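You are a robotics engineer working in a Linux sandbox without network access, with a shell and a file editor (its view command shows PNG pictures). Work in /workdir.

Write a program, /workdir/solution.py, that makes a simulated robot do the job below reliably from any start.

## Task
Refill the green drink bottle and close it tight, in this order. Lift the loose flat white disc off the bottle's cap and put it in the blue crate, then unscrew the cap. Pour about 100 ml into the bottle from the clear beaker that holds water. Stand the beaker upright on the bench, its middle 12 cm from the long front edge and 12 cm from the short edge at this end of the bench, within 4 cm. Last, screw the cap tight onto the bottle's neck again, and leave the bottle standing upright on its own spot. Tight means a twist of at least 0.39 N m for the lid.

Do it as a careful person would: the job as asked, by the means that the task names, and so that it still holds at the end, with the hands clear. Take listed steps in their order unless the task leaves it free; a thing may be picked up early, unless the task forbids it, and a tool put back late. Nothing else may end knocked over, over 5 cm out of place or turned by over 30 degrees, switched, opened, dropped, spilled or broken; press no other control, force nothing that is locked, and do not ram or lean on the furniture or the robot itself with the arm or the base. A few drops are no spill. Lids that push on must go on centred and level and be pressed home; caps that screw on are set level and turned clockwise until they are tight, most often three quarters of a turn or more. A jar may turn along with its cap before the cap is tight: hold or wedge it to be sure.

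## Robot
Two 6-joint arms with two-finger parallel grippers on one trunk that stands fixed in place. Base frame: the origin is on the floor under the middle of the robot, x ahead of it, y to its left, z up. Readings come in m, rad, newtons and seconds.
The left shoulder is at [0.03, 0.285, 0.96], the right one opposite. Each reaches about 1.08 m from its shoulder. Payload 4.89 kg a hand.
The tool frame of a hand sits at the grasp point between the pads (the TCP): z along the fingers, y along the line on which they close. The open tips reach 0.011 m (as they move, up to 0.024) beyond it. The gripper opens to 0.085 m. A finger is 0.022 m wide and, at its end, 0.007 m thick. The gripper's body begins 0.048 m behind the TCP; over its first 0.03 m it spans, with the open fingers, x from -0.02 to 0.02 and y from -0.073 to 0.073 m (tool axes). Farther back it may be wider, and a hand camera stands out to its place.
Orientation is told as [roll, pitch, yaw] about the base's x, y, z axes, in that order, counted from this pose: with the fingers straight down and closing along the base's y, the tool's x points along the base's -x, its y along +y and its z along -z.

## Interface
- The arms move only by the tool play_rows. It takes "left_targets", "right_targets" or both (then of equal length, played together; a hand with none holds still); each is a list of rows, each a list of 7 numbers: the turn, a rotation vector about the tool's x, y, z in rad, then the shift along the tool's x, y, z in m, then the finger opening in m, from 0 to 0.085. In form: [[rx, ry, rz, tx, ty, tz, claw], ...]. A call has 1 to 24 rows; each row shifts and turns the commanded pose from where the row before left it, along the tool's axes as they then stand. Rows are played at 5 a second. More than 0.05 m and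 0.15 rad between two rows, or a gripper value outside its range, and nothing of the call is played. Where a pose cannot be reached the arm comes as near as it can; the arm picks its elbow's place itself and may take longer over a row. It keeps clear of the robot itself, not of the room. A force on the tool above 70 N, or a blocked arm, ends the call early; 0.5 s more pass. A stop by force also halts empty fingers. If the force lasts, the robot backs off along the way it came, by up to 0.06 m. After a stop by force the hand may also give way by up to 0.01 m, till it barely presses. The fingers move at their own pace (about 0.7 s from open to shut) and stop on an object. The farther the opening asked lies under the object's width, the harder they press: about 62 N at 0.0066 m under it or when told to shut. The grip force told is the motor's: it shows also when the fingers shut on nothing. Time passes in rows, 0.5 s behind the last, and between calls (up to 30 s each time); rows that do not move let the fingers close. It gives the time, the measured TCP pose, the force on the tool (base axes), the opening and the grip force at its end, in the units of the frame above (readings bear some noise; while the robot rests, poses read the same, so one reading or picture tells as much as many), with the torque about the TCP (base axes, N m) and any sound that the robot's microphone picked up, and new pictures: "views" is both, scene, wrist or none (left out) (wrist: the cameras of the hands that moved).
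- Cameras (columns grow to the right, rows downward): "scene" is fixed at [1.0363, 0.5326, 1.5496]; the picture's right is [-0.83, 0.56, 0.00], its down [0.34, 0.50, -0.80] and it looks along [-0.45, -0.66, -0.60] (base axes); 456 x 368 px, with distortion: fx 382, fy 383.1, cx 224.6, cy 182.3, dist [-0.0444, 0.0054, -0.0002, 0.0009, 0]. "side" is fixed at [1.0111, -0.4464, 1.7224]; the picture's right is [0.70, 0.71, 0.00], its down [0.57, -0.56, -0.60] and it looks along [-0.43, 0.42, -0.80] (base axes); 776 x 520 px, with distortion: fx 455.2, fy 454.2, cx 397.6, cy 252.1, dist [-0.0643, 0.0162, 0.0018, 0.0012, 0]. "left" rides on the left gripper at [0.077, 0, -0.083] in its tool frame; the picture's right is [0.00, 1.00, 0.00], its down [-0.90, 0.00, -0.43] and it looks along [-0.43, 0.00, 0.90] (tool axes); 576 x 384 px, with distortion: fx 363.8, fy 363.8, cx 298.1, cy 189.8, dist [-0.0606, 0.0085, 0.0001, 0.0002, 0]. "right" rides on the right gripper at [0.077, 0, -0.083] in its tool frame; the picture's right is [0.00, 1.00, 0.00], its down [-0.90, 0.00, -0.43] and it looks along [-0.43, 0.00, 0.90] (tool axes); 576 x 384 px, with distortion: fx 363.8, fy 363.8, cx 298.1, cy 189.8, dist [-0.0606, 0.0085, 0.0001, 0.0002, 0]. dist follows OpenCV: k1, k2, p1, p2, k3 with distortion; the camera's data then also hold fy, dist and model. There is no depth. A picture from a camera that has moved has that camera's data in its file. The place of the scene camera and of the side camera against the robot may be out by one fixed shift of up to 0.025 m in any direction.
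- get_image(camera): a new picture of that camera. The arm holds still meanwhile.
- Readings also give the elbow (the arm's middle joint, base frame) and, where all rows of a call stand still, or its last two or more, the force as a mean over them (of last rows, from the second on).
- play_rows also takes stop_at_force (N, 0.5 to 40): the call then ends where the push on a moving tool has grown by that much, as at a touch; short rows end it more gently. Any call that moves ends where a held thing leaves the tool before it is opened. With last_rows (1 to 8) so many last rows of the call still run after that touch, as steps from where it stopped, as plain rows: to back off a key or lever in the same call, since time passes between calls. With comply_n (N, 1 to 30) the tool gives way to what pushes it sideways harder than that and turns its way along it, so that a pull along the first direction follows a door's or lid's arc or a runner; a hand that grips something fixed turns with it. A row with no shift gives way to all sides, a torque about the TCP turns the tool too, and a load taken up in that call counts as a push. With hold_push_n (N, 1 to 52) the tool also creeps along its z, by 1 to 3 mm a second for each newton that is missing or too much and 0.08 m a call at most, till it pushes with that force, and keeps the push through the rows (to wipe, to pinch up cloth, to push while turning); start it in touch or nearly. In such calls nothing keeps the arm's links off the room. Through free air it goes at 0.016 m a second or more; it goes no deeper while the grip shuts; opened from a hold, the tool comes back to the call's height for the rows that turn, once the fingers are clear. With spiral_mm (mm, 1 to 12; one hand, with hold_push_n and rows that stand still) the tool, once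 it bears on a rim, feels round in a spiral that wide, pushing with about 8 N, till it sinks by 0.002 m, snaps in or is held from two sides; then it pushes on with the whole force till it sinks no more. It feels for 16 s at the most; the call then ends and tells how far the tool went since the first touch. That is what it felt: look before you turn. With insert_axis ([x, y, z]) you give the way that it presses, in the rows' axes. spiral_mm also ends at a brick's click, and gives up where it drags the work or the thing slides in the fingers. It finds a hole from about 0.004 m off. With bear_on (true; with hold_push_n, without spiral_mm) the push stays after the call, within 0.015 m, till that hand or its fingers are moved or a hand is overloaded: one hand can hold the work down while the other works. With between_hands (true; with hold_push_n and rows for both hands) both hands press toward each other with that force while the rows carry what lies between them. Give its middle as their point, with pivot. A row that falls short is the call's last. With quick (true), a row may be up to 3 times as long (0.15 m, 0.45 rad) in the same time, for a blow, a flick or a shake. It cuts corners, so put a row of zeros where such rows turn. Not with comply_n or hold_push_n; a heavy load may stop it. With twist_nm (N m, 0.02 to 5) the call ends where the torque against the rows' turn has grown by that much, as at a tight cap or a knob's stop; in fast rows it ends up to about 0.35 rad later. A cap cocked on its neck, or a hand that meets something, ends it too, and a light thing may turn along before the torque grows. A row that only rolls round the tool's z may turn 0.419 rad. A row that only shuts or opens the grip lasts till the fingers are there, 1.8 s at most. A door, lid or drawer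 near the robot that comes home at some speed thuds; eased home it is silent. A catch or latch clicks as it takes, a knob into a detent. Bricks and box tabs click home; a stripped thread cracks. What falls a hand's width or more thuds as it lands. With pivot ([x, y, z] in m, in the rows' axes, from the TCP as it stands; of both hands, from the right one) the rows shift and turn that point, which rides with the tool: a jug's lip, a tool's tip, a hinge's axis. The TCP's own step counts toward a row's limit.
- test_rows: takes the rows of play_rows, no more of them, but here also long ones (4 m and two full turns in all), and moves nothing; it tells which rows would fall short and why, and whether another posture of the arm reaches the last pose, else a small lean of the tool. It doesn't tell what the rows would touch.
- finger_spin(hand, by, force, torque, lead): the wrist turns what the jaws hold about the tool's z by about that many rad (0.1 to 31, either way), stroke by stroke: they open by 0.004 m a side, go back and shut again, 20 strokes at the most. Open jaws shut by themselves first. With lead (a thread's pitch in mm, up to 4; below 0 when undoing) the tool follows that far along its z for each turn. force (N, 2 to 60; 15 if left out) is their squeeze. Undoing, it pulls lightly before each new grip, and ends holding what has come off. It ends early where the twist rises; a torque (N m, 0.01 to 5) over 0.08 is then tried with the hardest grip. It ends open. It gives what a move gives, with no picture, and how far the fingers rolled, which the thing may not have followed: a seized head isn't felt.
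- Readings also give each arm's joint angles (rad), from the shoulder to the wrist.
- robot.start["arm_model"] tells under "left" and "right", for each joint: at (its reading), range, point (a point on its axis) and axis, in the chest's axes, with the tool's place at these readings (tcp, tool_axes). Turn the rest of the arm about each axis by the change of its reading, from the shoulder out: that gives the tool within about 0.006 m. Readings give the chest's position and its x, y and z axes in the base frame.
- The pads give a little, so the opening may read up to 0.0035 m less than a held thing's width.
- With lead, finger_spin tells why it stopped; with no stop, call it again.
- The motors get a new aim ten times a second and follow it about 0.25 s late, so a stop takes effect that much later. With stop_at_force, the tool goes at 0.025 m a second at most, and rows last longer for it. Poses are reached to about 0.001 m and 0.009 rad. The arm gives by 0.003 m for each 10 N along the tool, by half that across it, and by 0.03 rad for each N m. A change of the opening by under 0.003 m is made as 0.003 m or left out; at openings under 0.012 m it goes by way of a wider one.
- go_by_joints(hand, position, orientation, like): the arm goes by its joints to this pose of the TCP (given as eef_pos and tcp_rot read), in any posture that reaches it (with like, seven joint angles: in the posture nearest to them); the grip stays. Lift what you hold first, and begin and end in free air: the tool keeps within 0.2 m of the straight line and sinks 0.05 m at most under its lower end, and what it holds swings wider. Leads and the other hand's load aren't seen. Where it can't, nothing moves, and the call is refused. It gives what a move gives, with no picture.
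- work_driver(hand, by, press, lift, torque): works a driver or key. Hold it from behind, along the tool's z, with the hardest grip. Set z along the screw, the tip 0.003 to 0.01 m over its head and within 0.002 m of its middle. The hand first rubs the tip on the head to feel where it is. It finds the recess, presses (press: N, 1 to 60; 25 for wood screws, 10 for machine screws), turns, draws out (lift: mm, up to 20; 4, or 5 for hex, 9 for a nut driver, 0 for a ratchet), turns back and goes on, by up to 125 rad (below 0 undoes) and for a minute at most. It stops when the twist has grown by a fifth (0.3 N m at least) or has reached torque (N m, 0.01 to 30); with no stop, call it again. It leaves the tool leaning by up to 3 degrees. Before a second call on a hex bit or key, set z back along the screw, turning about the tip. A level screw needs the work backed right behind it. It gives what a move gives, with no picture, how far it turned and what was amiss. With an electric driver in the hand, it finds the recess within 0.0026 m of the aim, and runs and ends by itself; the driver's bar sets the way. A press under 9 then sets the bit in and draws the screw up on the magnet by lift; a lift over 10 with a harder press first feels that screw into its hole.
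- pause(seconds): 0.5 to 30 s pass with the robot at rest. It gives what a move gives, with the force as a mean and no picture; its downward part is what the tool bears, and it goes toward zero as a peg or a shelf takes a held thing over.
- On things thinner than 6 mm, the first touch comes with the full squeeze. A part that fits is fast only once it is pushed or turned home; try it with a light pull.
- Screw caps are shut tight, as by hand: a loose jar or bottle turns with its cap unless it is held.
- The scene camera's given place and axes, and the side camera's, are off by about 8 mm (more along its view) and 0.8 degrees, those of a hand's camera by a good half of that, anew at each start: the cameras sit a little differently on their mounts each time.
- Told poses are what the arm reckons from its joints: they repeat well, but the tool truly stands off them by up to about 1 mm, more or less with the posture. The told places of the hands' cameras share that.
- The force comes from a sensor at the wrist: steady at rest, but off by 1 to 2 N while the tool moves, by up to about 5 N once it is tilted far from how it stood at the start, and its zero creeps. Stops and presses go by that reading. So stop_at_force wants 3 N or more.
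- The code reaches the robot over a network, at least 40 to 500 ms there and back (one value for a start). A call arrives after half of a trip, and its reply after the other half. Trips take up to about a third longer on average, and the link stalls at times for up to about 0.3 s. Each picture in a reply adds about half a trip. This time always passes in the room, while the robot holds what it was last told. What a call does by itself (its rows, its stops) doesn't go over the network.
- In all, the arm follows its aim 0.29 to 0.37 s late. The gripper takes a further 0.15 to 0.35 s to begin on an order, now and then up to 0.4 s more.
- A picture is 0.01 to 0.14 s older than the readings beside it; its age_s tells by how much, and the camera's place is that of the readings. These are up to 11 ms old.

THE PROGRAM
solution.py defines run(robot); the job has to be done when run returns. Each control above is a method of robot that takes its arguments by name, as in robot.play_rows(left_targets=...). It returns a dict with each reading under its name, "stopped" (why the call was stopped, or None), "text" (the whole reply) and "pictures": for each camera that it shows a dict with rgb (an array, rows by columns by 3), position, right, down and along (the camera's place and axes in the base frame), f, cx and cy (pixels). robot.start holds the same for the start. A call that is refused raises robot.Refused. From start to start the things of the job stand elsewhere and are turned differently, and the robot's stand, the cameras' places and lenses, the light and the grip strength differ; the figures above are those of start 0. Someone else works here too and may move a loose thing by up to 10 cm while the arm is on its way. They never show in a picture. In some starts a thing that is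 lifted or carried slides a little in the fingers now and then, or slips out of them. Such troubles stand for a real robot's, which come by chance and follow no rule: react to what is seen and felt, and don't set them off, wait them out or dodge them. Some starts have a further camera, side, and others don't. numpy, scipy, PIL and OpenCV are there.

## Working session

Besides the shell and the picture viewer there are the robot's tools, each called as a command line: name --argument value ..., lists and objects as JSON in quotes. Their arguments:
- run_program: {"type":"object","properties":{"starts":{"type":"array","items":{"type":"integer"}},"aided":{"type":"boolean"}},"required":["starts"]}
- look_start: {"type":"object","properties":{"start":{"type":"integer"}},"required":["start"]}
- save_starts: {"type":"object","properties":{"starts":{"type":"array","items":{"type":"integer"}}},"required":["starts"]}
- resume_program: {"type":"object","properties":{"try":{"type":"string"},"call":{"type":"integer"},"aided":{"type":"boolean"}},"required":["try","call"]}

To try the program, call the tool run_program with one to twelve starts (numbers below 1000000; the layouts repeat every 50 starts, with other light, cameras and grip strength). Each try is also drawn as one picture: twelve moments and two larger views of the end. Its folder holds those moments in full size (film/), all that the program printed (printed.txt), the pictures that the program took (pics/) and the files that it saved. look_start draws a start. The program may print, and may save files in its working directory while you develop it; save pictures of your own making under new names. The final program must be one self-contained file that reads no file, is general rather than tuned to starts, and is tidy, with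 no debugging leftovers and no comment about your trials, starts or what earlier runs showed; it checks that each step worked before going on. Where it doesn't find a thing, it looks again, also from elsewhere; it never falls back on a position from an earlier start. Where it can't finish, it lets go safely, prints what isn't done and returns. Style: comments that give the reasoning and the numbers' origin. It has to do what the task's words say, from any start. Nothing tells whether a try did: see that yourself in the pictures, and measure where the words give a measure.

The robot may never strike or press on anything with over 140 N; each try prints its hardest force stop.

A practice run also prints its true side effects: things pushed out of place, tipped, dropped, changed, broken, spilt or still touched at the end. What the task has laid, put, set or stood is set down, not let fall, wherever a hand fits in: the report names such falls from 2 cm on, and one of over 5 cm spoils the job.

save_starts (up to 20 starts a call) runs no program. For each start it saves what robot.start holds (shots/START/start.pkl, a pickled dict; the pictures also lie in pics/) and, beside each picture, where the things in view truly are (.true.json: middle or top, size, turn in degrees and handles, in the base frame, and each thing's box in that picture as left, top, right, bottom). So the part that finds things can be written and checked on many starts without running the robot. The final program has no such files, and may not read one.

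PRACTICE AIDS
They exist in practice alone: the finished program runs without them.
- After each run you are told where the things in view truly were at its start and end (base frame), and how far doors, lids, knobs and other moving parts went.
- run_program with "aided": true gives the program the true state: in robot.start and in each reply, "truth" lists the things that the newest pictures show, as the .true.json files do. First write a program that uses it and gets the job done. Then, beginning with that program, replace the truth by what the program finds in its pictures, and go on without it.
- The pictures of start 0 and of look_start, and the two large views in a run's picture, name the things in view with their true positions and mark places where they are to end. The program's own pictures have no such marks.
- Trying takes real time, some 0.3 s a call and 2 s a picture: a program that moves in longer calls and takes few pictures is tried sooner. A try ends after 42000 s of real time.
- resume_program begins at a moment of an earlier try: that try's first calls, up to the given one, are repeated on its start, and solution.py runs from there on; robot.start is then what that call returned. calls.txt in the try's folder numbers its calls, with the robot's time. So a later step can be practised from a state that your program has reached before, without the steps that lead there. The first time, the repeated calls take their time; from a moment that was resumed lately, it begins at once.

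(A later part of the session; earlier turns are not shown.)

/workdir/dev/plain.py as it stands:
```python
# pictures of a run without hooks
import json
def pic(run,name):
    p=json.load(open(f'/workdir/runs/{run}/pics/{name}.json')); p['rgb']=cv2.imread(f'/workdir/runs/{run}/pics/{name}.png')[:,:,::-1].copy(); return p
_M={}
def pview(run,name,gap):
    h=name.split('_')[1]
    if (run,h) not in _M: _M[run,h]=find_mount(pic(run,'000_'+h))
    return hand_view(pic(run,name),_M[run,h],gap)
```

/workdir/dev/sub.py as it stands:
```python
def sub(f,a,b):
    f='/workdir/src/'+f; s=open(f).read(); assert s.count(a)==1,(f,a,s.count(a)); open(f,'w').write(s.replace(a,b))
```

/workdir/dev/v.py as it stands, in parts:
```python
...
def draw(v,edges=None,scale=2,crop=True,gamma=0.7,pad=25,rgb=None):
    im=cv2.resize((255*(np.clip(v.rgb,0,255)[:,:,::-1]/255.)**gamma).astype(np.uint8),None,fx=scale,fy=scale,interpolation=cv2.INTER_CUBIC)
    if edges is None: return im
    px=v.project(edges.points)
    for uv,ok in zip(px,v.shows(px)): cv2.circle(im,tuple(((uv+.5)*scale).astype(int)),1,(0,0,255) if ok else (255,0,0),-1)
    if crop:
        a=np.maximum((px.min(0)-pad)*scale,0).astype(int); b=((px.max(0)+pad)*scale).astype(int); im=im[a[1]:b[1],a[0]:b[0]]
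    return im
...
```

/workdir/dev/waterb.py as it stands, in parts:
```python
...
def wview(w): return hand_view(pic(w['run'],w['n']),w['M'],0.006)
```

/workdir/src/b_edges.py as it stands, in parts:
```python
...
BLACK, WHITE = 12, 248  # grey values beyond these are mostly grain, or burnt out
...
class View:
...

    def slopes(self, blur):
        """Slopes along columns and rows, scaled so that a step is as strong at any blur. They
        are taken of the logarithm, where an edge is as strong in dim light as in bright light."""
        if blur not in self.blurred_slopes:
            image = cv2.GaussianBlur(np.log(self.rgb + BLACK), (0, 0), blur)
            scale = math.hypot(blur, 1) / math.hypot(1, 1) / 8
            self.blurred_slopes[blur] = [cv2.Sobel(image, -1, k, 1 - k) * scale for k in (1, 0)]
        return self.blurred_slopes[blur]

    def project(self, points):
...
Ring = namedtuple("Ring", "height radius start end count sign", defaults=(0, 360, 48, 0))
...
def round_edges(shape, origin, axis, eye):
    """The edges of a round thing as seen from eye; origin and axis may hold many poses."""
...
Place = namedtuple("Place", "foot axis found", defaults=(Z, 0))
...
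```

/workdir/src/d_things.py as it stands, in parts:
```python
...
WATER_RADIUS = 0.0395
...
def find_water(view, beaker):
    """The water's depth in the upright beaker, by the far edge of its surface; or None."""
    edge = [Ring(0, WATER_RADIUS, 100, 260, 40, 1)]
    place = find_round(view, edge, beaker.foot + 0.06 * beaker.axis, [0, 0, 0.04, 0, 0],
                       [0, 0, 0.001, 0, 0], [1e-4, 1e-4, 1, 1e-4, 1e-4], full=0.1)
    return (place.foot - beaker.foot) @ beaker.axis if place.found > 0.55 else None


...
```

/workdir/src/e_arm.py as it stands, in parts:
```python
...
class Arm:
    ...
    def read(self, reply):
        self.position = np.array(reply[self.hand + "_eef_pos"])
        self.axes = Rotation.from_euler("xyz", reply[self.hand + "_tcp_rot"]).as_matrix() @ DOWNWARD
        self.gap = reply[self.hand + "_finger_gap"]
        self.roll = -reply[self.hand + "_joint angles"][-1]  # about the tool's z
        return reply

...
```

```bash
cd /workdir; python3 - <<'E'
exec(open('/workdir/dev/sub.py').read())
sub('b_edges.py','''    def slopes(self, blur):
''','''    def redness(self):
        """The same view in greys that tell the tint alone: the redder, the brighter."""
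        red, green, blue = np.moveaxis(self.rgb + BLACK, -1, 0)
        view = copy.copy(self)
        view.rgb, view.blurred_slopes = np.dstack([100 * red * red / (green * blue)] * 3), {}
        return view

    def slopes(self, blur):
''')
sub('d_things.py','''    """The water's depth in the upright beaker, by the far edge of its surface; or None."""
    edge = [Ring(0, WATER_RADIUS, 100, 260, 40, 1)]
    place = find_round(view, edge, beaker.foot + 0.06 * beaker.axis, [0, 0, 0.04, 0, 0],
                       [0, 0, 0.001, 0, 0], [1e-4, 1e-4, 1, 1e-4, 1e-4], full=0.1)
''','''    """The water's depth in the upright beaker, by the far edge of its surface; or None. The
    surface may be brighter or darker than what lies behind it, but it is always less red."""
    edge = [Ring(0, WATER_RADIUS, 100, 260, 40, 1)]
    place = find_round(view.redness(), edge, beaker.foot + 0.06 * beaker.axis, [0, 0, 0.04, 0, 0],
                       [0, 0, 0.001, 0, 0], [1e-4, 1e-4, 1, 1e-4, 1e-4], full=0.06)
''')
E
cat > /tmp/t.py <<'E'
exec(open('/workdir/dev/waterb.py').read())
_fr=find_round; LAST=[0]
def find_round(*a,**k): LAST[0]=_fr(*a,**k); return LAST[0]
E=[];Fd=[]
for w in W:
    b=Place(*w['b']); d=find_water(wview(w),b); p=LAST[0]; e=((p.foot-b.foot)@b.axis-w['ref'])*1000; E.append(e); Fd.append(p.found)
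    if not abs(e)<.7 or p.found<.65: print(w['run'][9:],w['n'],round(w['z'],3),'ref',round(w['ref']*1000,1),'err',round(e,1),round(p.found,2))
E=np.array(E); print(np.nanpercentile(E,[5,50,95]),np.percentile(Fd,[0,5,50]))
E
python3 /tmp/t.py
```

```text
147 165_left 0.934 ref 32.0 err 0.7 1.0
235 126_left 0.897 ref 67.2 err -0.9 0.93
241 129_left 0.894 ref 68.8 err 1.3 1.0
244 126_left 0.896 ref 60.3 err 1.5 1.0
304 126_left 0.897 ref 57.6 err 1.5 0.91
307 127_left 0.895 ref 73.1 err 1.3 1.0
319 125_left 0.895 ref 63.5 err 1.9 1.0
330 122_left 0.894 ref 68.3 err 1.6 0.71
304 127_left 0.896 ref 57.6 err 1.6 0.97
405 220_left 0.931 ref 48.3 err 19.9 0.89
405 221_left 0.931 ref 48.3 err 19.8 0.89
406 146_left 0.926 ref 57.5 err 1.1 0.89
417 126_left 0.896 ref 53.7 err 1.7 1.0
[-0.17  0.05  1.34] [0.71 0.84 0.94]
```

```bash
cd /workdir; cat > /tmp/t.py <<'E'
exec(open('/workdir/dev/waterb.py').read())
ims=[]
for r,n in (('319','125'),('241','129'),('301',None)):
    w=[w for w in W if w['run'][9:]==r and n in(None,w['n'][:3])][0]; v=wview(w); b=Place(*w['b']); d=find_water(v,b)
    e=lambda h: v.project(round_edges([Ring(0,WATER_RADIUS,100,260,20,1)],b.foot+h*b.axis,b.axis,v.position).points)
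    row=[]
    for vv,g in ((v,.7),(v.redness(),1)):
        im=draw(vv,None,scale=2,gamma=g)
        if g==1: im=np.clip((im.astype(float)-np.median(im[400:560,700:900]))*4+100,0,255).astype(np.uint8)
        for h,c in ((w['old'],(0,0,255)),(d,(0,255,0))):
            for uv in e(h): cv2.circle(im,tuple(((uv+.5)*2).astype(int)),1,c,-1)
        row.append(im[270:650,620:1030])
    ims.append(np.vstack(row))
cv2.imwrite('/tmp/m.png',np.hstack(ims))
E
python3 /tmp/t.py
```

```text
(no output)
```

View /tmp/m.png

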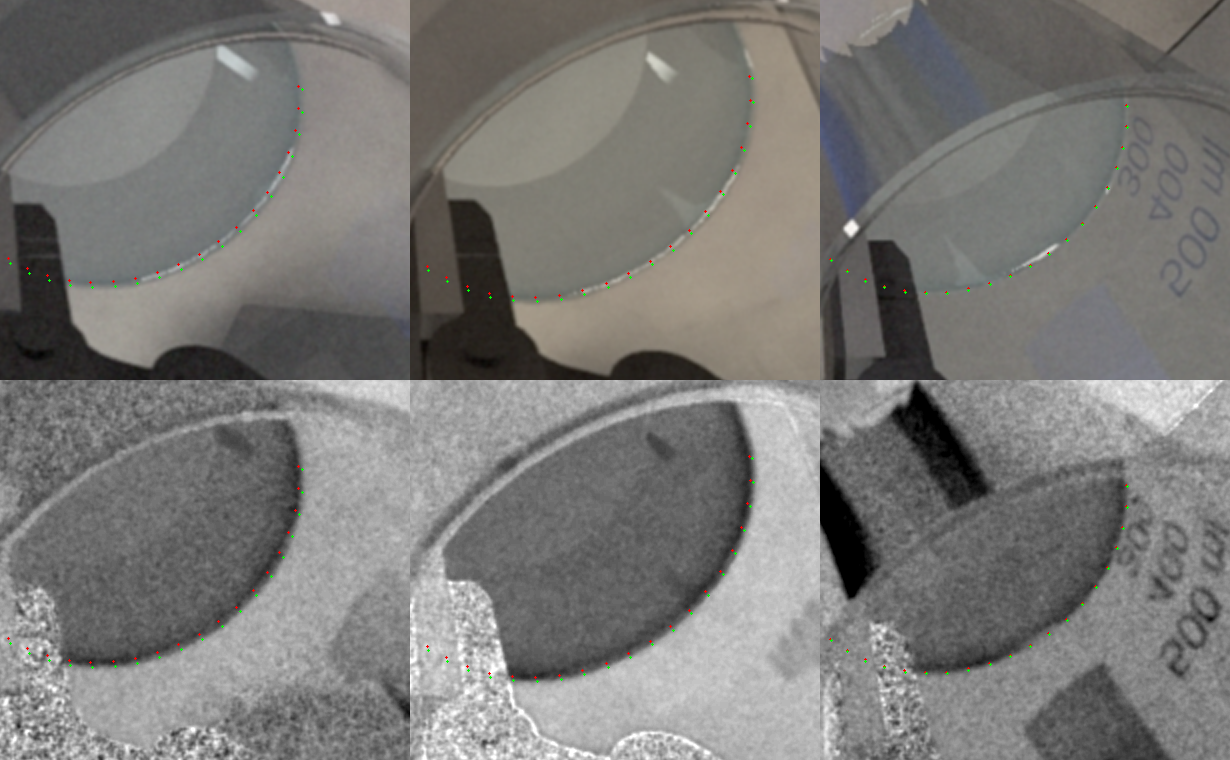

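```bash
cd /workdir && ls && wc -l src/*.py && cat src/f_pour.py
```

```text
build.sh
dev
pics
runs
shots
solution.py
src
start0
   49 src/a_geometry.py
  258 src/b_edges.py
   58 src/c_camera.py
  169 src/d_things.py
  166 src/e_arm.py
   32 src/f_pour.py
  622 src/g_job.py
 1354 total


# ---------------------------------------------------------------------------------------------
# Pouring. A degree of tilt frees about 10 ml, so the amount is set by the tilt, from the level
# seen in the beaker, and then checked on that level. A slow trickle would cling to the wall and
# miss the mouth, so the water goes in one short stroke that runs ahead of the level.
# ---------------------------------------------------------------------------------------------

AMOUNT = 100  # ml
BEAKER_FLOOR = 0.004
LIP_RADIUS = 0.046
NECK_RADIUS = 0.015
POUR_LEAN = 12  # degrees: the bottle leans towards the beaker, so the lip can come close
POUR_HEAD = 6  # degrees past the first overflow: the stream leaves the lip, and fits the mouth
POUR_LAG = 3.5  # degrees past the final level, as the water needs time to run off
POUR_RATE = 12.5  # ml for each row: what the lip passes at that head
LIP_BEYOND = 0.0063  # the lip stands past the mouth's middle, as the stream bends back under it
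LIP_HEIGHT = 0.006  # over the mouth: three times what the two measured places may be off by


def volume_at(tilt):
    """The ml that the beaker keeps at this tilt (degrees), summed over slices across it."""
    offsets = np.linspace(-WATER_RADIUS, WATER_RADIUS, 201)
    depths = BEAKER_HEIGHT - BEAKER_FLOOR - (offsets + WATER_RADIUS) * math.tan(math.radians(tilt))
    widths = 2 * np.sqrt(np.maximum(WATER_RADIUS ** 2 - offsets ** 2, 0))
    return 1e6 * (np.maximum(depths, 0) * widths).sum() * (offsets[1] - offsets[0])


def tilt_for(volume):
    """The tilt at which this many ml reach the lip."""
    tilts = np.linspace(88, 0, 177)
    return np.interp(volume, [volume_at(tilt) for tilt in tilts], tilts)
```

```bash
cd /workdir && cat src/g_job.py | head -420
```

```text
# ---------------------------------------------------------------------------------------------
# The job. The bottle's spot is out of the left hand's reach, so the right hand holds the bottle
# in front of the robot while the left hand works the cap and the beaker.
# ---------------------------------------------------------------------------------------------

MOUTH = np.array([0.58, 0.10, 1.15])  # both hands reach it, and the bottle clears the crate
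BOTTLE_YAW, BOTTLE_DIP = 35, 18  # from the right shoulder outward, the wrist above the crate
BOTTLE_AXES = tool_axes(BOTTLE_YAW, BOTTLE_DIP, camera_up=True)
WRIST_OVER = [0.1, 0.4, 0, 1.8, 0.6, -1.2, 0]  # a posture for that, with the wrist's bend reversed
BOTTLE_GRIP = 0.142  # on the label, just under the shoulder
CAP_GRIP = 0.022  # the TCP above the cap's lower edge: the fingertips end level with it
CAP_WIDTHS = (0.034, 0.041)
CAP_STROKE = 1.68  # rad; in a wider arc the left fingers would brush the right hand's camera
THREAD_LEAD = 0.004 / math.tau  # m for each rad
AROUND_CAP, AROUND_WALL = 0.055, 0.035  # openings that leave 8 and 15 mm on either side
PINCH_SIDE = -50  # the left hand pours square to the right one, so that they don't meet
PINCH_LEVEL = 0.11
LEFT_SHOULDER = np.array([0.03, 0.285, BENCH])  # seen from above
LEFT_REACH = 0.76  # from there, with the fingers down, up to the height of the beaker's lift
# The outline of a hand with its fingers down: the camera, the knuckles, the back and the fingers.
HAND_OUTLINE = np.array([(x, way * y, 0) for way in (1, -1) for x, y in (
    (0.1, 0.03), (0.02, 0.07), (-0.02, 0.07), (-0.045, 0.01), (0, 0.02))])
LEFT_REST = np.array([0.45, 0.30, 1.22]), tool_axes(0, 90)
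RIGHT_REST = np.array([0.54, -0.22, 1.08])
BY_MOUTH = 0.04 * heading(BOTTLE_YAW + 90) - 0.1 * heading(BOTTLE_YAW)  # a way round the beaker


def look_for(name, arm, stations, find):
    """Looks from one pose after another until find makes something of the view. After a setback
    it begins at another of them, so as not to be misled by the same view twice."""
    first = arm.setbacks % len(stations)
    for pose in stations[first:] + stations[:first]:
        arm.move(*pose)
        found = find(arm.look())
        if found is not None:
            return found
    raise Failure(f"the {name} is nowhere to be seen")


def close_in(name, arm, shape, foot, grasp, offsets, least=0.55):
    """Goes in to the pose grasp(foot) by way of the offsets from it, and looks at each of them,
    since somebody may move the thing meanwhile. Gives the foot as last seen."""
    for offset in offsets:
        position, axes = grasp(foot)
        arm.move(position + offset, axes, step=0.035)
        seen = find_standing(arm.look(), shape, foot, 0.02, least)
        if seen is None or np.linalg.norm(seen - foot) > 0.015:
            raise Setback(f"the {name} isn't where it was seen")
        foot = seen
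    position, axes = grasp(foot)
    arm.move(position + offsets[-1], axes)
    if arm.feel(position):
        raise Setback(f"the hand has touched something on its way to the {name}")
    return foot


def set_down(arm, foot, axes, force, opening):
    """Stands the load upright at foot; it is let go only once the bench is felt. A cap that has
    slid up between the pads leaves the fingertips to feel it, and is eased down from there."""
    position, axes = arm.carrying(0, foot, axes)
    position[2] = max(position[2], BENCH + CAP_GRIP)
    arm.place(position + 0.02 * Z, axes, step=0.025)
    if not arm.feel(position - 0.015 * Z, force) or arm.position[2] > position[2] + 0.008:
        raise Setback(f"the {arm.load} hasn't met the bench where it should")
    arm.release(arm.gap + 0.006)
    arm.grip(opening)


def back_off(arm):
    """Opens an empty hand and draws it back; lifts a loaded one."""
    if arm.load is None:
        arm.grip(min(arm.gap + 0.016, OPEN))  # a finger may still be inside the beaker
        arm.move(arm.position - 0.07 * arm.axes[:, 2] + 0.01 * Z, step=0.02)
        arm.grip(OPEN)
    arm.rise(1.1)


def repeat(step, arm, times=5):
    """Takes a step of this arm up again after a setback."""
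    arm.setbacks = 0
    while True:
        try:
            return step()
        except Setback as setback:
            arm.setbacks += 1
            if arm.setbacks == times:
                raise
            print(f"Trying again: {setback}.")
            back_off(arm)


def cap_axes(way):
    """The left hand's axes at the start of a stroke on the cap; way is 1 for a clockwise one."""
    return tool_axes(BOTTLE_YAW + way * math.degrees(CAP_STROKE) / 2, 90)


def pinch_axes(side):
    """One finger inside the beaker's wall and one outside, on the side with this heading. The
    hand leans out by 6 degrees, since the pads lie on the wall and on its flared lip."""
    return turn(np.cross(Z, heading(side)) * math.radians(6)) @ tool_axes(side + 90, 90)


def pinch(foot, side):
    """The pose for that pinch on the beaker at foot."""
    return foot + 0.0412 * heading(side) + (BEAKER_HEIGHT - 0.006) * Z, pinch_axes(side)


def leaning(degrees):
    """The turn that leans an upright thing towards the side from which the beaker pours."""
    return turn(np.cross(Z, heading(PINCH_SIDE)) * math.radians(degrees))


class Job:
    def __init__(self, robot):
        self.robot = robot
        self.left, self.right = Arm(robot, "left"), Arm(robot, "right")
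        self.corner = self.crate = self.glass = None
        self.bottle = self.beaker = self.cap = None  # their feet, as last seen standing
        self.spot = None  # the bottle's own, from which it was first taken
        self.seat = None  # the cap's foot while it is on the held bottle
        self.shape = HELD_SHUT_BOTTLE  # what the held bottle looks like at present
        self.water = self.full = None  # ml in the beaker now, and at first

    # ----- the bench

    def above(self, arm):
        """Poses from which a hand sees this end of the bench."""
        middle = np.array([0.72, 0.14 if arm is self.left else -0.12, BENCH])
        return [aiming(middle + [x, y, 0], 0, 90, distance) for x, y, distance in (
            (0, 0, 0.57), (-0.08, 0.08, 0.57), (0.12, 0.06, 0.52), (0.1, -0.08, 0.57))]

    def bare(self, view):
        return view.hide(self.crate.corners())

    def survey(self):
        self.crate = look_for("crate", self.right, self.above(self.right), find_crate)
        self.right.move([0.5, -0.3, 1.25])
        self.corner = look_for("bench's corner", self.left, self.above(self.left),
                               lambda view: find_corner(self.bare(view)))
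        self.locate_beaker()
        self.left.move(*LEFT_REST)

    def locate_beaker(self):
        def find(view):
            middle = self.corner + [0.25, -0.25, 0]
            glass = find_standing(self.bare(view), GLASS, middle, 0.25, 0.75)
            self.glass = self.glass if glass is None else glass
            return find_standing(view, BEAKER, middle, 0.25, 0.6,
                                 taken=lambda feet: self.room(feet) < 0.03)

        self.beaker = look_for("beaker", self.left, self.above(self.left), find)

    def goal(self):
        """12 cm from both edges. A rail stands out 18 mm from the front edge; as either may be
        meant, the measure is taken from between them."""
        return self.corner + [0.12 - 0.009, -0.12, 0]

    def room(self, points):
        """How far points on the bench are from the crate and the empty glass."""
        to_glass = 1 if self.glass is None else np.linalg.norm(points - self.glass, axis=-1) - 0.04
        return np.minimum(self.crate.distance(points), to_glass)

    # ----- the disc

    def pick_disc(self):
        arm = self.right

        def find(view):
            ahead = at_height(view.position, BENCH) + 0.3 * X
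            covered = find_standing(view, COVERED_BOTTLE, ahead, 0.3, 0.6)
            if covered is not None:
                self.bottle = covered
                on_cap = find_standing(view, DISC, covered + CAP_TOP_LEVEL * Z, 0.03, 0.55)
                if on_cap is not None:
                    return on_cap
            if self.bottle is not None:  # it may have slipped and lie on the bench
                return find_standing(view, DISC, self.bottle - 0.1 * X, 0.3, 0.75)

        stations = [aiming(np.array([x, y, 0.9]), 10, 75, 0.45)
                    for x, y in ((0.84, -0.1), (0.76, -0.13), (0.86, 0), (0.86, -0.2))]
        foot = look_for("disc", arm, stations, find)
        # A slanted hand reaches the far bottle; on the bench the tips have to stay above the top.
        dip, short = (62, 0.003) if foot[2] > BENCH + 0.1 else (80, 0.0115)
        axes = tool_axes(22, dip)
        foot = close_in("disc", arm, DISC, foot,
                        lambda foot: (foot + 0.0055 * Z - short * axes[:, 2], axes),
                        [0.02 * Z - 0.1 * axes[:, 2], -0.04 * axes[:, 2]])
        arm.take("disc", foot, 0.071, (0.072, 0.079))  # 3 mm under its width: a light grip
        arm.move(arm.position + 0.05 * Z, step=0.015)
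        arm.rise(1.1)

    def lay_disc(self):
        """The hand goes into the free half, a little off its middle to leave the camera room."""
        arm = self.right
        along, across = self.crate.axes[:, 0], self.crate.axes[:, 1]
        along = along if along @ heading(30) > 0 else -along
        spot = self.crate.middle + 0.058 * across + 0.03 * along
        arm.move(at_height(spot, 1.1), tool_axes(bearing(along), 85), step=0.035)
        arm.move(at_height(spot, BENCH + 0.17), step=0.03)
        if not arm.feel(spot, 5) or arm.position[2] > BENCH + 0.04:
            raise Setback("the disc hasn't reached the crate's floor")
        arm.release(OPEN)
        arm.rise(1.05)

    def disc_to_crate(self):
        arm = self.right
        if arm.load is None:
            self.pick_disc()

        def crate_past_disc(view):
            disc = round_edges([Ring(-0.002, 0.04), Ring(0.013, 0.04)], arm.load_at(0),
                               arm.axes @ arm.held.axis, view.position)
            return find_crate(view.hide(disc.points), self.crate)

        def disc_in_crate(view):
            self.crate = find_crate(view, self.crate) or self.crate
            return find_standing(view, DISC, self.crate.middle + 0.004 * Z, 0.2, 0.6)

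        # The disc hides the far half of what the camera sees, so it aims beyond the crate.
        stations = [aiming(self.crate.middle + [x, y, 0], 0, 72, 0.7)
                    for x, y in ((0.18, 0), (0.22, -0.08), (0.14, 0.04))]
        self.crate = look_for("crate", arm, stations, crate_past_disc)
        self.lay_disc()
        if self.crate.distance(look_for("disc", arm, self.above(arm), disc_in_crate)) > 0:
            raise Setback("the disc lies beside the crate")

    # ----- the bottle

    def turn_wrist_over(self, station):
        """So the camera rides on top of the hand, clear of the crate, and sees the neck."""
        angles = Rotation.from_matrix(BOTTLE_AXES @ DOWNWARD).as_euler("xyz")
        for yaw, dip in ((0, 90), (35, 90), (35, 60), (15, 75)):
            self.right.move([0.6, -0.3, 1.2], tool_axes(yaw, dip))
            try:
                return self.right.read(self.robot.go_by_joints(
                    hand="right", position=station.tolist(), orientation=angles.tolist(),
                    like=WRIST_OVER))
            except self.robot.Refused:
                continue
        raise Failure("the right wrist finds no way to turn over")

    def pick_bottle(self):
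        arm, along = self.right, BOTTLE_AXES[:, 2]
        if arm.load is not None:
            return
        station = np.array([0.65, -0.25, 1.15])
        if arm.axes[2, 0] < 0.5:
            self.turn_wrist_over(station)
        stations = [(station + shift, BOTTLE_AXES)
                    for shift in (0, [-0.04, 0.1, 0], [0.06, -0.06, -0.03], [-0.1, -0.05, 0])]
        foot = look_for("bottle", arm, stations,
                        lambda view: find_standing(view, BOTTLE, self.bottle, 0.25, 0.65))
        self.bottle = close_in("bottle", arm, BOTTLE, foot,
                               lambda foot: (foot + BOTTLE_GRIP * Z - 0.006 * along, BOTTLE_AXES),
                               [0.03 * Z - 0.13 * along, 0.01 * Z - 0.06 * along])
        arm.grip(0.065)
        # The thin wall gives; this opening presses with about 45 N, which the cap's twist needs.
        arm.take("bottle", self.bottle, 0.047, (0.05, 0.066))
        self.spot = self.bottle if self.spot is None else self.spot
        for lift in (0.08, 0.15):
            arm.rise(BENCH + BOTTLE_GRIP + lift, step=0.02)

    def parked(self):
        return self.right.position[1] < RIGHT_REST[1] + 0.03

    def present_bottle(self, lean=0):
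        """Brings the bottle's mouth to its place, leaning by so many degrees; gives that place."""
        arm, tip = self.right, leaning(lean)
        if arm.load is None:
            raise Failure("the bottle has been lost on the way")

        def pose():
            return arm.carrying(BOTTLE_HEIGHT, MOUTH, tip @ BOTTLE_AXES, tip @ Z)

        if self.parked():
            position, axes = pose()
            arm.move(position + BY_MOUTH, axes, step=0.03, swing=0.08)
        arm.settle(pose, self.shape, BOTTLE_GRIP, step=0.025, swing=0.06)
        # The hand's camera stands 62 mm from the bottle's axis. At 50 mm the beaker's rim would
        # graze it; at 85 mm the bottle is about to leave the pads.
        if not 0.05 < np.linalg.norm(np.cross(CAMERA_AT - arm.held.foot, arm.held.axis)) < 0.085:
            self.regrip_bottle()
            raise Setback("the bottle had slid in the fingers")
        return arm.load_at(BOTTLE_HEIGHT)

    def regrip_bottle(self):
        self.park_bottle()
        self.left.move(LEFT_REST[0], step=0.025)
        repeat(self.stand_bottle, self.right)
        repeat(self.pick_bottle, self.right)
        self.park_bottle()

    def park_bottle(self):
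        """Out of the left hand's way."""
        if not self.parked():
            self.right.move(self.right.position + BY_MOUTH, step=0.025)
            self.right.move(RIGHT_REST, BOTTLE_AXES, step=0.03, swing=0.08)

    def stand_bottle(self):
        arm, along = self.right, BOTTLE_AXES[:, 2]
        self.pick_bottle()

        def over(foot, lift):
            return arm.carrying(0, foot + lift * Z, BOTTLE_AXES)

        def in_reach():
            """If the bottle has slid towards the palm, a far spot is just out of reach. It is
            then stood a little short of it, and taken anew if that is too far off."""
            feet = [self.spot - draw * X for draw in (0, 0.008, 0.016, 0.024)]
            return next((foot for foot in feet if arm.reaches(over(foot, 0.035), over(foot, 0))),
                        feet[-1])

        for lift in (0.15, 0.08):
            arm.move_near(*over(self.spot, lift), step=0.03, swing=0.08)
        arm.settle(lambda: over(in_reach(), 0.035), self.shape, BOTTLE_GRIP, step=0.025)
        set_down(arm, in_reach(), BOTTLE_AXES, 4, OPEN)
        arm.move(arm.position - 0.06 * along + 0.01 * Z, step=0.015)
        stations = [(self.spot + height * Z - back * along, BOTTLE_AXES)
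                    for height, back in ((0.19, 0.14), (0.25, 0.22))]
        self.bottle = look_for("upright bottle", arm, stations,
                               lambda view: find_standing(view, BOTTLE, self.spot, 0.08, 0.6))
        arm.move(*stations[-1])
        if np.linalg.norm(self.bottle - self.spot) > 0.014:
            raise Setback("the bottle stands beside its spot")

    # ----- the cap

    def turn_cap(self, pace, **options):
        """A stroke along the thread with a fresh grip, by pace rad a row, clockwise. True if the
        twist asked for in the options has ended it."""
        arm = self.left
        arm.release(AROUND_CAP)
        arm.move(self.seat + CAP_GRIP * Z, cap_axes(np.sign(pace)), step=0.01)
        arm.take("cap", self.seat, 0.02, CAP_WIDTHS)
        arm.load = None  # it is no load while it is on its thread
        self.seat = self.seat - 24 * pace * THREAD_LEAD * Z
        return arm.play([[0, 0, pace, 0, 0, pace * THREAD_LEAD, arm.opening]] * 24, **options)

    def unscrew(self):
        arm = self.left
        mouth = self.present_bottle()
        lift = cap_lift(self.right.look(), self.right.held, 0.62)  # above zero at a second attempt
        if lift is None and self.shape is HELD_OPEN_BOTTLE:
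            return  # it is off already
        seat = mouth + (CAP_SEAT - BOTTLE_HEIGHT + (lift or 0)) * Z
        arm.opening = AROUND_CAP
        stations = [(seat + 0.075 * Z, cap_axes(way)) for way in (-1, 0, 1)]
        self.seat = look_for("cap", arm, stations,
                             lambda view: find_standing(view, CAP_TOP, seat, 0.008, 0.6))
        arm.place(self.seat + 0.045 * Z, cap_axes(-1))
        if arm.feel(self.seat + CAP_GRIP * Z):
            raise Setback("the fingers have landed on the cap")
        for stroke in range(7):
            self.turn_cap(-CAP_STROKE / 24)
            # After three quarters of a turn, a light pull tells whether the cap is free.
            if stroke >= 2 and not arm.feel(arm.position + 0.02 * Z, 6):
                arm.load, self.shape = "cap", HELD_OPEN_BOTTLE
                arm.move(arm.position + 0.04 * Z, step=0.012)
                return
        raise Setback("the cap hasn't come off")

    def roomiest(self, spots):
        """The spot and the axes at which a hand at the bench top is farthest from all else.
        A cap may roll, so it keeps three times as far from the bench's edges."""
        def room(choice):
            spot, axes = choice
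            outline = spot + HAND_OUTLINE @ axes.T
            to_beaker = min(np.linalg.norm(outline - foot, axis=1).min() - LIP_RADIUS
                            for foot in (self.beaker, self.goal()))
            to_edge = min(spot[0] - self.corner[0], self.corner[1] - spot[1]) / 3
            return min(to_beaker, self.room(outline).min(), to_edge if len(spots) > 1 else 1)

        all_axes = [tool_axes(yaw, 90) for yaw in (30, 0, 60, -30, 90, -60, 120)]
        return max(((spot, axes) for spot in spots for axes in all_axes), key=room)

    def lay_cap(self):
        """On the bench's bare front part, out of the way of the beaker and of its goal."""
        arm = self.left
        self.park_bottle()
        if arm.load is None:
            return  # it has slipped out, and is looked for when it is needed
        spots = self.corner + [0.2, -0.2, 0] + grid([0.16, 0.16, 0], [0.02, 0.02, 0])
        self.cap, axes = self.roomiest([spot for spot in spots if self.room(spot) > 0.05
                                        and np.linalg.norm(spot - LEFT_SHOULDER) < LEFT_REACH])
        arm.move(at_height(self.cap, 1.08), axes, step=0.035)
        arm.settle(lambda: arm.carrying(0, self.cap + 0.06 * Z, axes), HELD_CAP, CAP_HEIGHT / 2,
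                   step=0.035)
        set_down(arm, self.cap, axes, 4, AROUND_CAP)
        arm.rise(1.0)

    def pick_cap(self):
        arm = self.left
        self.park_bottle()
        arm.rise(1.05)
        arm.opening = AROUND_CAP
        near, axes = self.roomiest([self.goal() if self.cap is None else self.cap])
        foot = look_for("cap", arm, [(at_height(near, 1.05), axes)] + self.above(arm),
                        lambda view: find_standing(self.bare(view), CAP, near, 0.25, 0.8))
        foot, axes = self.roomiest([foot])
        self.cap = close_in("cap", arm, CAP, foot, lambda foot: (foot + CAP_GRIP * Z, axes),
                            [0.16 * Z, 0.05 * Z])
        arm.take("cap", self.cap, 0.02, CAP_WIDTHS)
        arm.move(arm.position + 0.2 * Z, step=0.03)

    def seat_cap(self):
        """Sets the cap level on the neck; it slips 10 mm over it before the threads meet."""
        arm, axes = self.left, cap_axes(1)
        if arm.load is None:
            self.pick_cap()
        if self.parked():
            arm.move(MOUTH + [0.06, 0.08, 0.05], cap_axes(0), step=0.035)
        else:
            arm.rise(MOUTH[2] + 0.08)
        arm.move(MOUTH + 0.08 * Z, axes)
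        mouth = self.present_bottle()
        arm.settle(lambda: arm.carrying(0, mouth + 0.012 * Z, axes), HELD_CAP, CAP_HEIGHT / 2,
                   step=0.015)
        arm.place(*arm.carrying(0, mouth + 0.004 * Z, axes))
```

```bash
cd /workdir && sed -n 420,622p src/g_job.py
```

```text
        arm.place(*arm.carrying(0, mouth + 0.004 * Z, axes))

        def over_neck():
            return (mouth - arm.load_at(0))[2] > 0.006

        arm.feel(arm.position - 0.02 * Z, 4)
        if not over_neck():
            arm.play(arm.rows([(arm.position, arm.axes)] * 4), hold_push_n=8, spiral_mm=4)
        if not over_neck():
            raise Setback("the cap hasn't slipped over the neck")
        # The first stroke starts the thread, under a light push and about the cap's own axis.
        # A cap that binds so early is cocked, and is turned back.
        foot, axes = arm.load_at(0), arm.axes

        def turned(angles):
            return arm.rows([arm.carrying(0, foot, turn(-angle * Z) @ axes) for angle in angles])

        if arm.play(turned(np.linspace(0, CAP_STROKE, 15)[1:]), hold_push_n=6, twist_nm=0.2):
            arm.play(turned(np.linspace(turn_vector(axes @ arm.axes.T)[2], -0.1, 16)[1:]))
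            raise Setback("the cap binds on the neck")
        self.seat = arm.load_at(0) + 0.002 * Z  # the arms spring back by that much
        self.shape = HELD_SHUT_BOTTLE
        arm.release(AROUND_CAP)

    def close_bottle(self):
        """The twist grows by 1.6 N m for each rad once the cap bears, and a quick stroke stops
        0.1 rad late. So a slow one follows, up to a twist well over the 0.39 N m asked for."""
        arm = self.left
        if self.shape is HELD_OPEN_BOTTLE:
            self.seat_cap()
        is_tight = any(self.turn_cap(CAP_STROKE / 24, twist_nm=0.35)
                       and self.turn_cap(0.02, twist_nm=0.65) for _ in range(6))
        arm.grip(AROUND_CAP)
        arm.move(arm.position + 0.06 * Z)
        arm.move(*LEFT_REST)
        # The fingers have just felt the cap, so fewer of its edges will do.
        lift = cap_lift(self.right.measure(self.shape, BOTTLE_GRIP), self.right.held, 0.45)
        if not is_tight or lift is None or lift > 0.002:
            self.unscrew()
            raise Setback("the cap didn't sit tight")

    # ----- the beaker

    def pinch_side(self, foot):
        """The side nearest to the pouring one at which the hand has room and reach."""
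        for side in sorted(range(-170, 11, 15), key=lambda side: abs(side - PINCH_SIDE)):
            position, axes = pinch(foot, side)
            if self.room(foot + 0.06 * heading(side)) > 0.035 and self.left.reaches(
                    (position + 0.14 * Z, axes), (position, axes)):
                return side
        raise Failure("there is no room for the hand at the beaker's rim")

    def pick_beaker(self):
        """The beaker is as wide as the gripper opens, so it is pinched by its wall."""
        arm = self.left
        self.park_bottle()
        arm.opening = OPEN
        self.locate_beaker()
        side = self.pinch_side(self.beaker)
        arm.opening = AROUND_WALL
        self.beaker = close_in("beaker", arm, BEAKER, self.beaker, lambda foot: pinch(foot, side),
                               [0.13 * Z, 0.05 * Z], least=0.45)  # in some light the rim is faint
        arm.grip(0.012)
        arm.take("beaker", self.beaker, 0, (0.003, 0.011))
        self.gauge()
        arm.rise(BENCH + BEAKER_HEIGHT + 0.135, step=0.015)

    def gauge(self):
        """Reads the water's level in the held, upright beaker."""
        arm = self.left
        for _ in range(4):
            view = arm.measure(HELD_BEAKER, PINCH_LEVEL)
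            depth = find_water(view, Place(arm.load_at(0), arm.axes @ arm.held.axis))
            if depth is not None:
                self.water = 1e6 * math.pi * WATER_RADIUS ** 2 * (depth - BEAKER_FLOOR)
                self.full = self.full or self.water
                return
            arm.move(arm.position + 0.03 * Z, step=0.01)  # for another background
        raise Failure("the water isn't seen in the beaker")

    def tilted(self, tilt, lip):
        """The left hand's pose with the beaker at this tilt and its rim's lowest point at lip."""
        tip, side = leaning(-tilt), heading(PINCH_SIDE)
        return self.left.carrying(BEAKER_HEIGHT, lip + LIP_RADIUS * tip @ side,
                                  tip @ pinch_axes(PINCH_SIDE), tip @ Z)

    def over_mouth(self, mouth, tilt, above=0):
        """The pouring pose at this tilt; the wall stays clear of the neck's near rim."""
        angle = math.radians(tilt + POUR_LEAN)
        height = (NECK_RADIUS + LIP_BEYOND) / math.tan(angle)
        lip = (max(height, LIP_HEIGHT) + above) * Z - LIP_BEYOND * heading(PINCH_SIDE)
        return self.tilted(tilt, mouth + leaning(POUR_LEAN) @ lip)

    def stroke(self, mouth, amount):
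        """Pours about so many ml in one go."""
        arm = self.left
        first, last = tilt_for(self.water), tilt_for(self.water - amount)
        ready = first - 6
        arm.settle(lambda: self.over_mouth(mouth, ready - 3, 0.009), HELD_BEAKER, PINCH_LEVEL,
                   step=0.008, swing=0.05)
        arm.place(*self.over_mouth(mouth, ready), step=0.006, swing=0.04)
        flow = np.linspace(first + POUR_HEAD, last + POUR_LAG, 1 + round(amount / POUR_RATE))
        # A quick turn back cuts the stream; the lip stays over the mouth for the last drops.
        back = np.maximum(flow[-1] - np.array([8, 16, 22]), ready)
        arm.play(arm.rows([self.over_mouth(mouth, tilt)
                           for tilt in [(ready + flow[0]) / 2, *flow, *back]]))

    def pour_once(self, amount):
        """The beaker comes first and waits beside the mouth's place, then the bottle."""
        arm, side = self.left, heading(PINCH_SIDE)
        beside = MOUTH + 0.09 * side - 0.08 * Z
        arm.rise(BENCH + BEAKER_HEIGHT + 0.135, step=0.015)
        arm.move(*self.tilted(0, beside), step=0.025, swing=0.1)
        arm.settle(lambda: self.tilted(25, MOUTH + 0.07 * side + 0.025 * Z), HELD_BEAKER,
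                   PINCH_LEVEL, step=0.02, swing=0.06)
        mouth = self.present_bottle(POUR_LEAN)
        arm.move(*self.tilted(32, mouth + 0.02 * side + 0.04 * Z), step=0.012, swing=0.05)
        self.stroke(mouth, amount)
        arm.move(*self.tilted(32, mouth + 0.02 * side + 0.045 * Z), step=0.012, swing=0.06)
        arm.move(*self.tilted(25, mouth + 0.07 * side + 0.03 * Z), step=0.015, swing=0.06)
        self.park_bottle()
        arm.move(*self.tilted(0, beside), step=0.02, swing=0.06)

    def pour(self):
        """A small stroke would dribble, so there is another only if a quarter is missing."""
        for _ in range(3):
            if self.left.load is None:
                self.pick_beaker()
            else:
                self.hold_over_goal()
                self.gauge()
            gone = self.full - self.water
            if gone > 1.25 * AMOUNT:
                print(f"Not as asked: {gone:.0f} ml have left the beaker.")
            if gone > 0.75 * AMOUNT:
                return
            self.pour_once(AMOUNT - gone)
        raise Failure("too little water has gone into the bottle")

    def hold_over_goal(self):
        """Brings the beaker upright just above its goal; gives the hand's axes for that."""
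        arm, goal = self.left, self.goal()
        self.park_bottle()
        axes = pinch_axes(self.pinch_side(goal))
        if np.linalg.norm((arm.load_at(0) - goal)[:2]) > 0.01:
            arm.move(*arm.carrying(0, goal + 0.15 * Z, axes), step=0.025, swing=0.1)
        arm.settle(lambda: arm.carrying(0, goal + 0.035 * Z, axes), HELD_BEAKER, PINCH_LEVEL,
                   step=0.025)
        return axes

    def stand_beaker(self):
        arm, goal = self.left, self.goal()
        if arm.load is None:
            self.pick_beaker()
        axes = self.hold_over_goal()
        set_down(arm, goal, axes, 3, AROUND_WALL)
        arm.move(arm.position + 0.06 * Z, step=0.02)
        stood = find_standing(arm.look(), BEAKER, goal, 0.02, 0.45)
        if stood is None:
            raise Setback("the beaker isn't seen upright at its goal")
        self.beaker = stood

    # ----- all of it

    def steps(self):
        """What is to be done, in order: its words, and the parts with the arm that does each."""
        left, right = self.left, self.right
        return [("put the disc in the crate", [(self.survey, left), (self.disc_to_crate, right)]),
                ("unscrew the cap", [(self.pick_bottle, right), (self.unscrew, left),
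                                     (self.lay_cap, left)]),
                ("pour the water", [(self.pour, left)]),
                ("stand the beaker at its goal", [(self.stand_beaker, left)]),
                ("screw the cap tight", [(self.close_bottle, left)]),
                ("stand the bottle on its spot", [(self.stand_bottle, right)])]

    def let_go(self):
        """After a failure: each hand sets its load down where that is safe, and draws back."""
        put_down = {"disc": self.lay_disc, "bottle": self.stand_bottle, "cap": self.lay_cap,
                    "beaker": self.stand_beaker}
        for arm in (self.left, self.right):
            try:
                back_off(arm)
                if arm.load is not None:
                    put_down[arm.load]()
                if arm is self.left:
                    arm.rise(1.1)
                    arm.move(*LEFT_REST)
            except (Failure, self.robot.Refused) as failure:
                print(f"While letting go: {failure}.")


def run(robot):
    job = Job(robot)
    to_do = job.steps()
    try:
        while to_do:
            for step, arm in to_do[0][1]:
                repeat(step, arm)
            to_do.pop(0)
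    except (Failure, robot.Refused) as failure:
        print(f"Stopped: {failure}.")
        print("Not done: " + "; ".join(words for words, _ in to_do) + ".")
        job.let_go()
```

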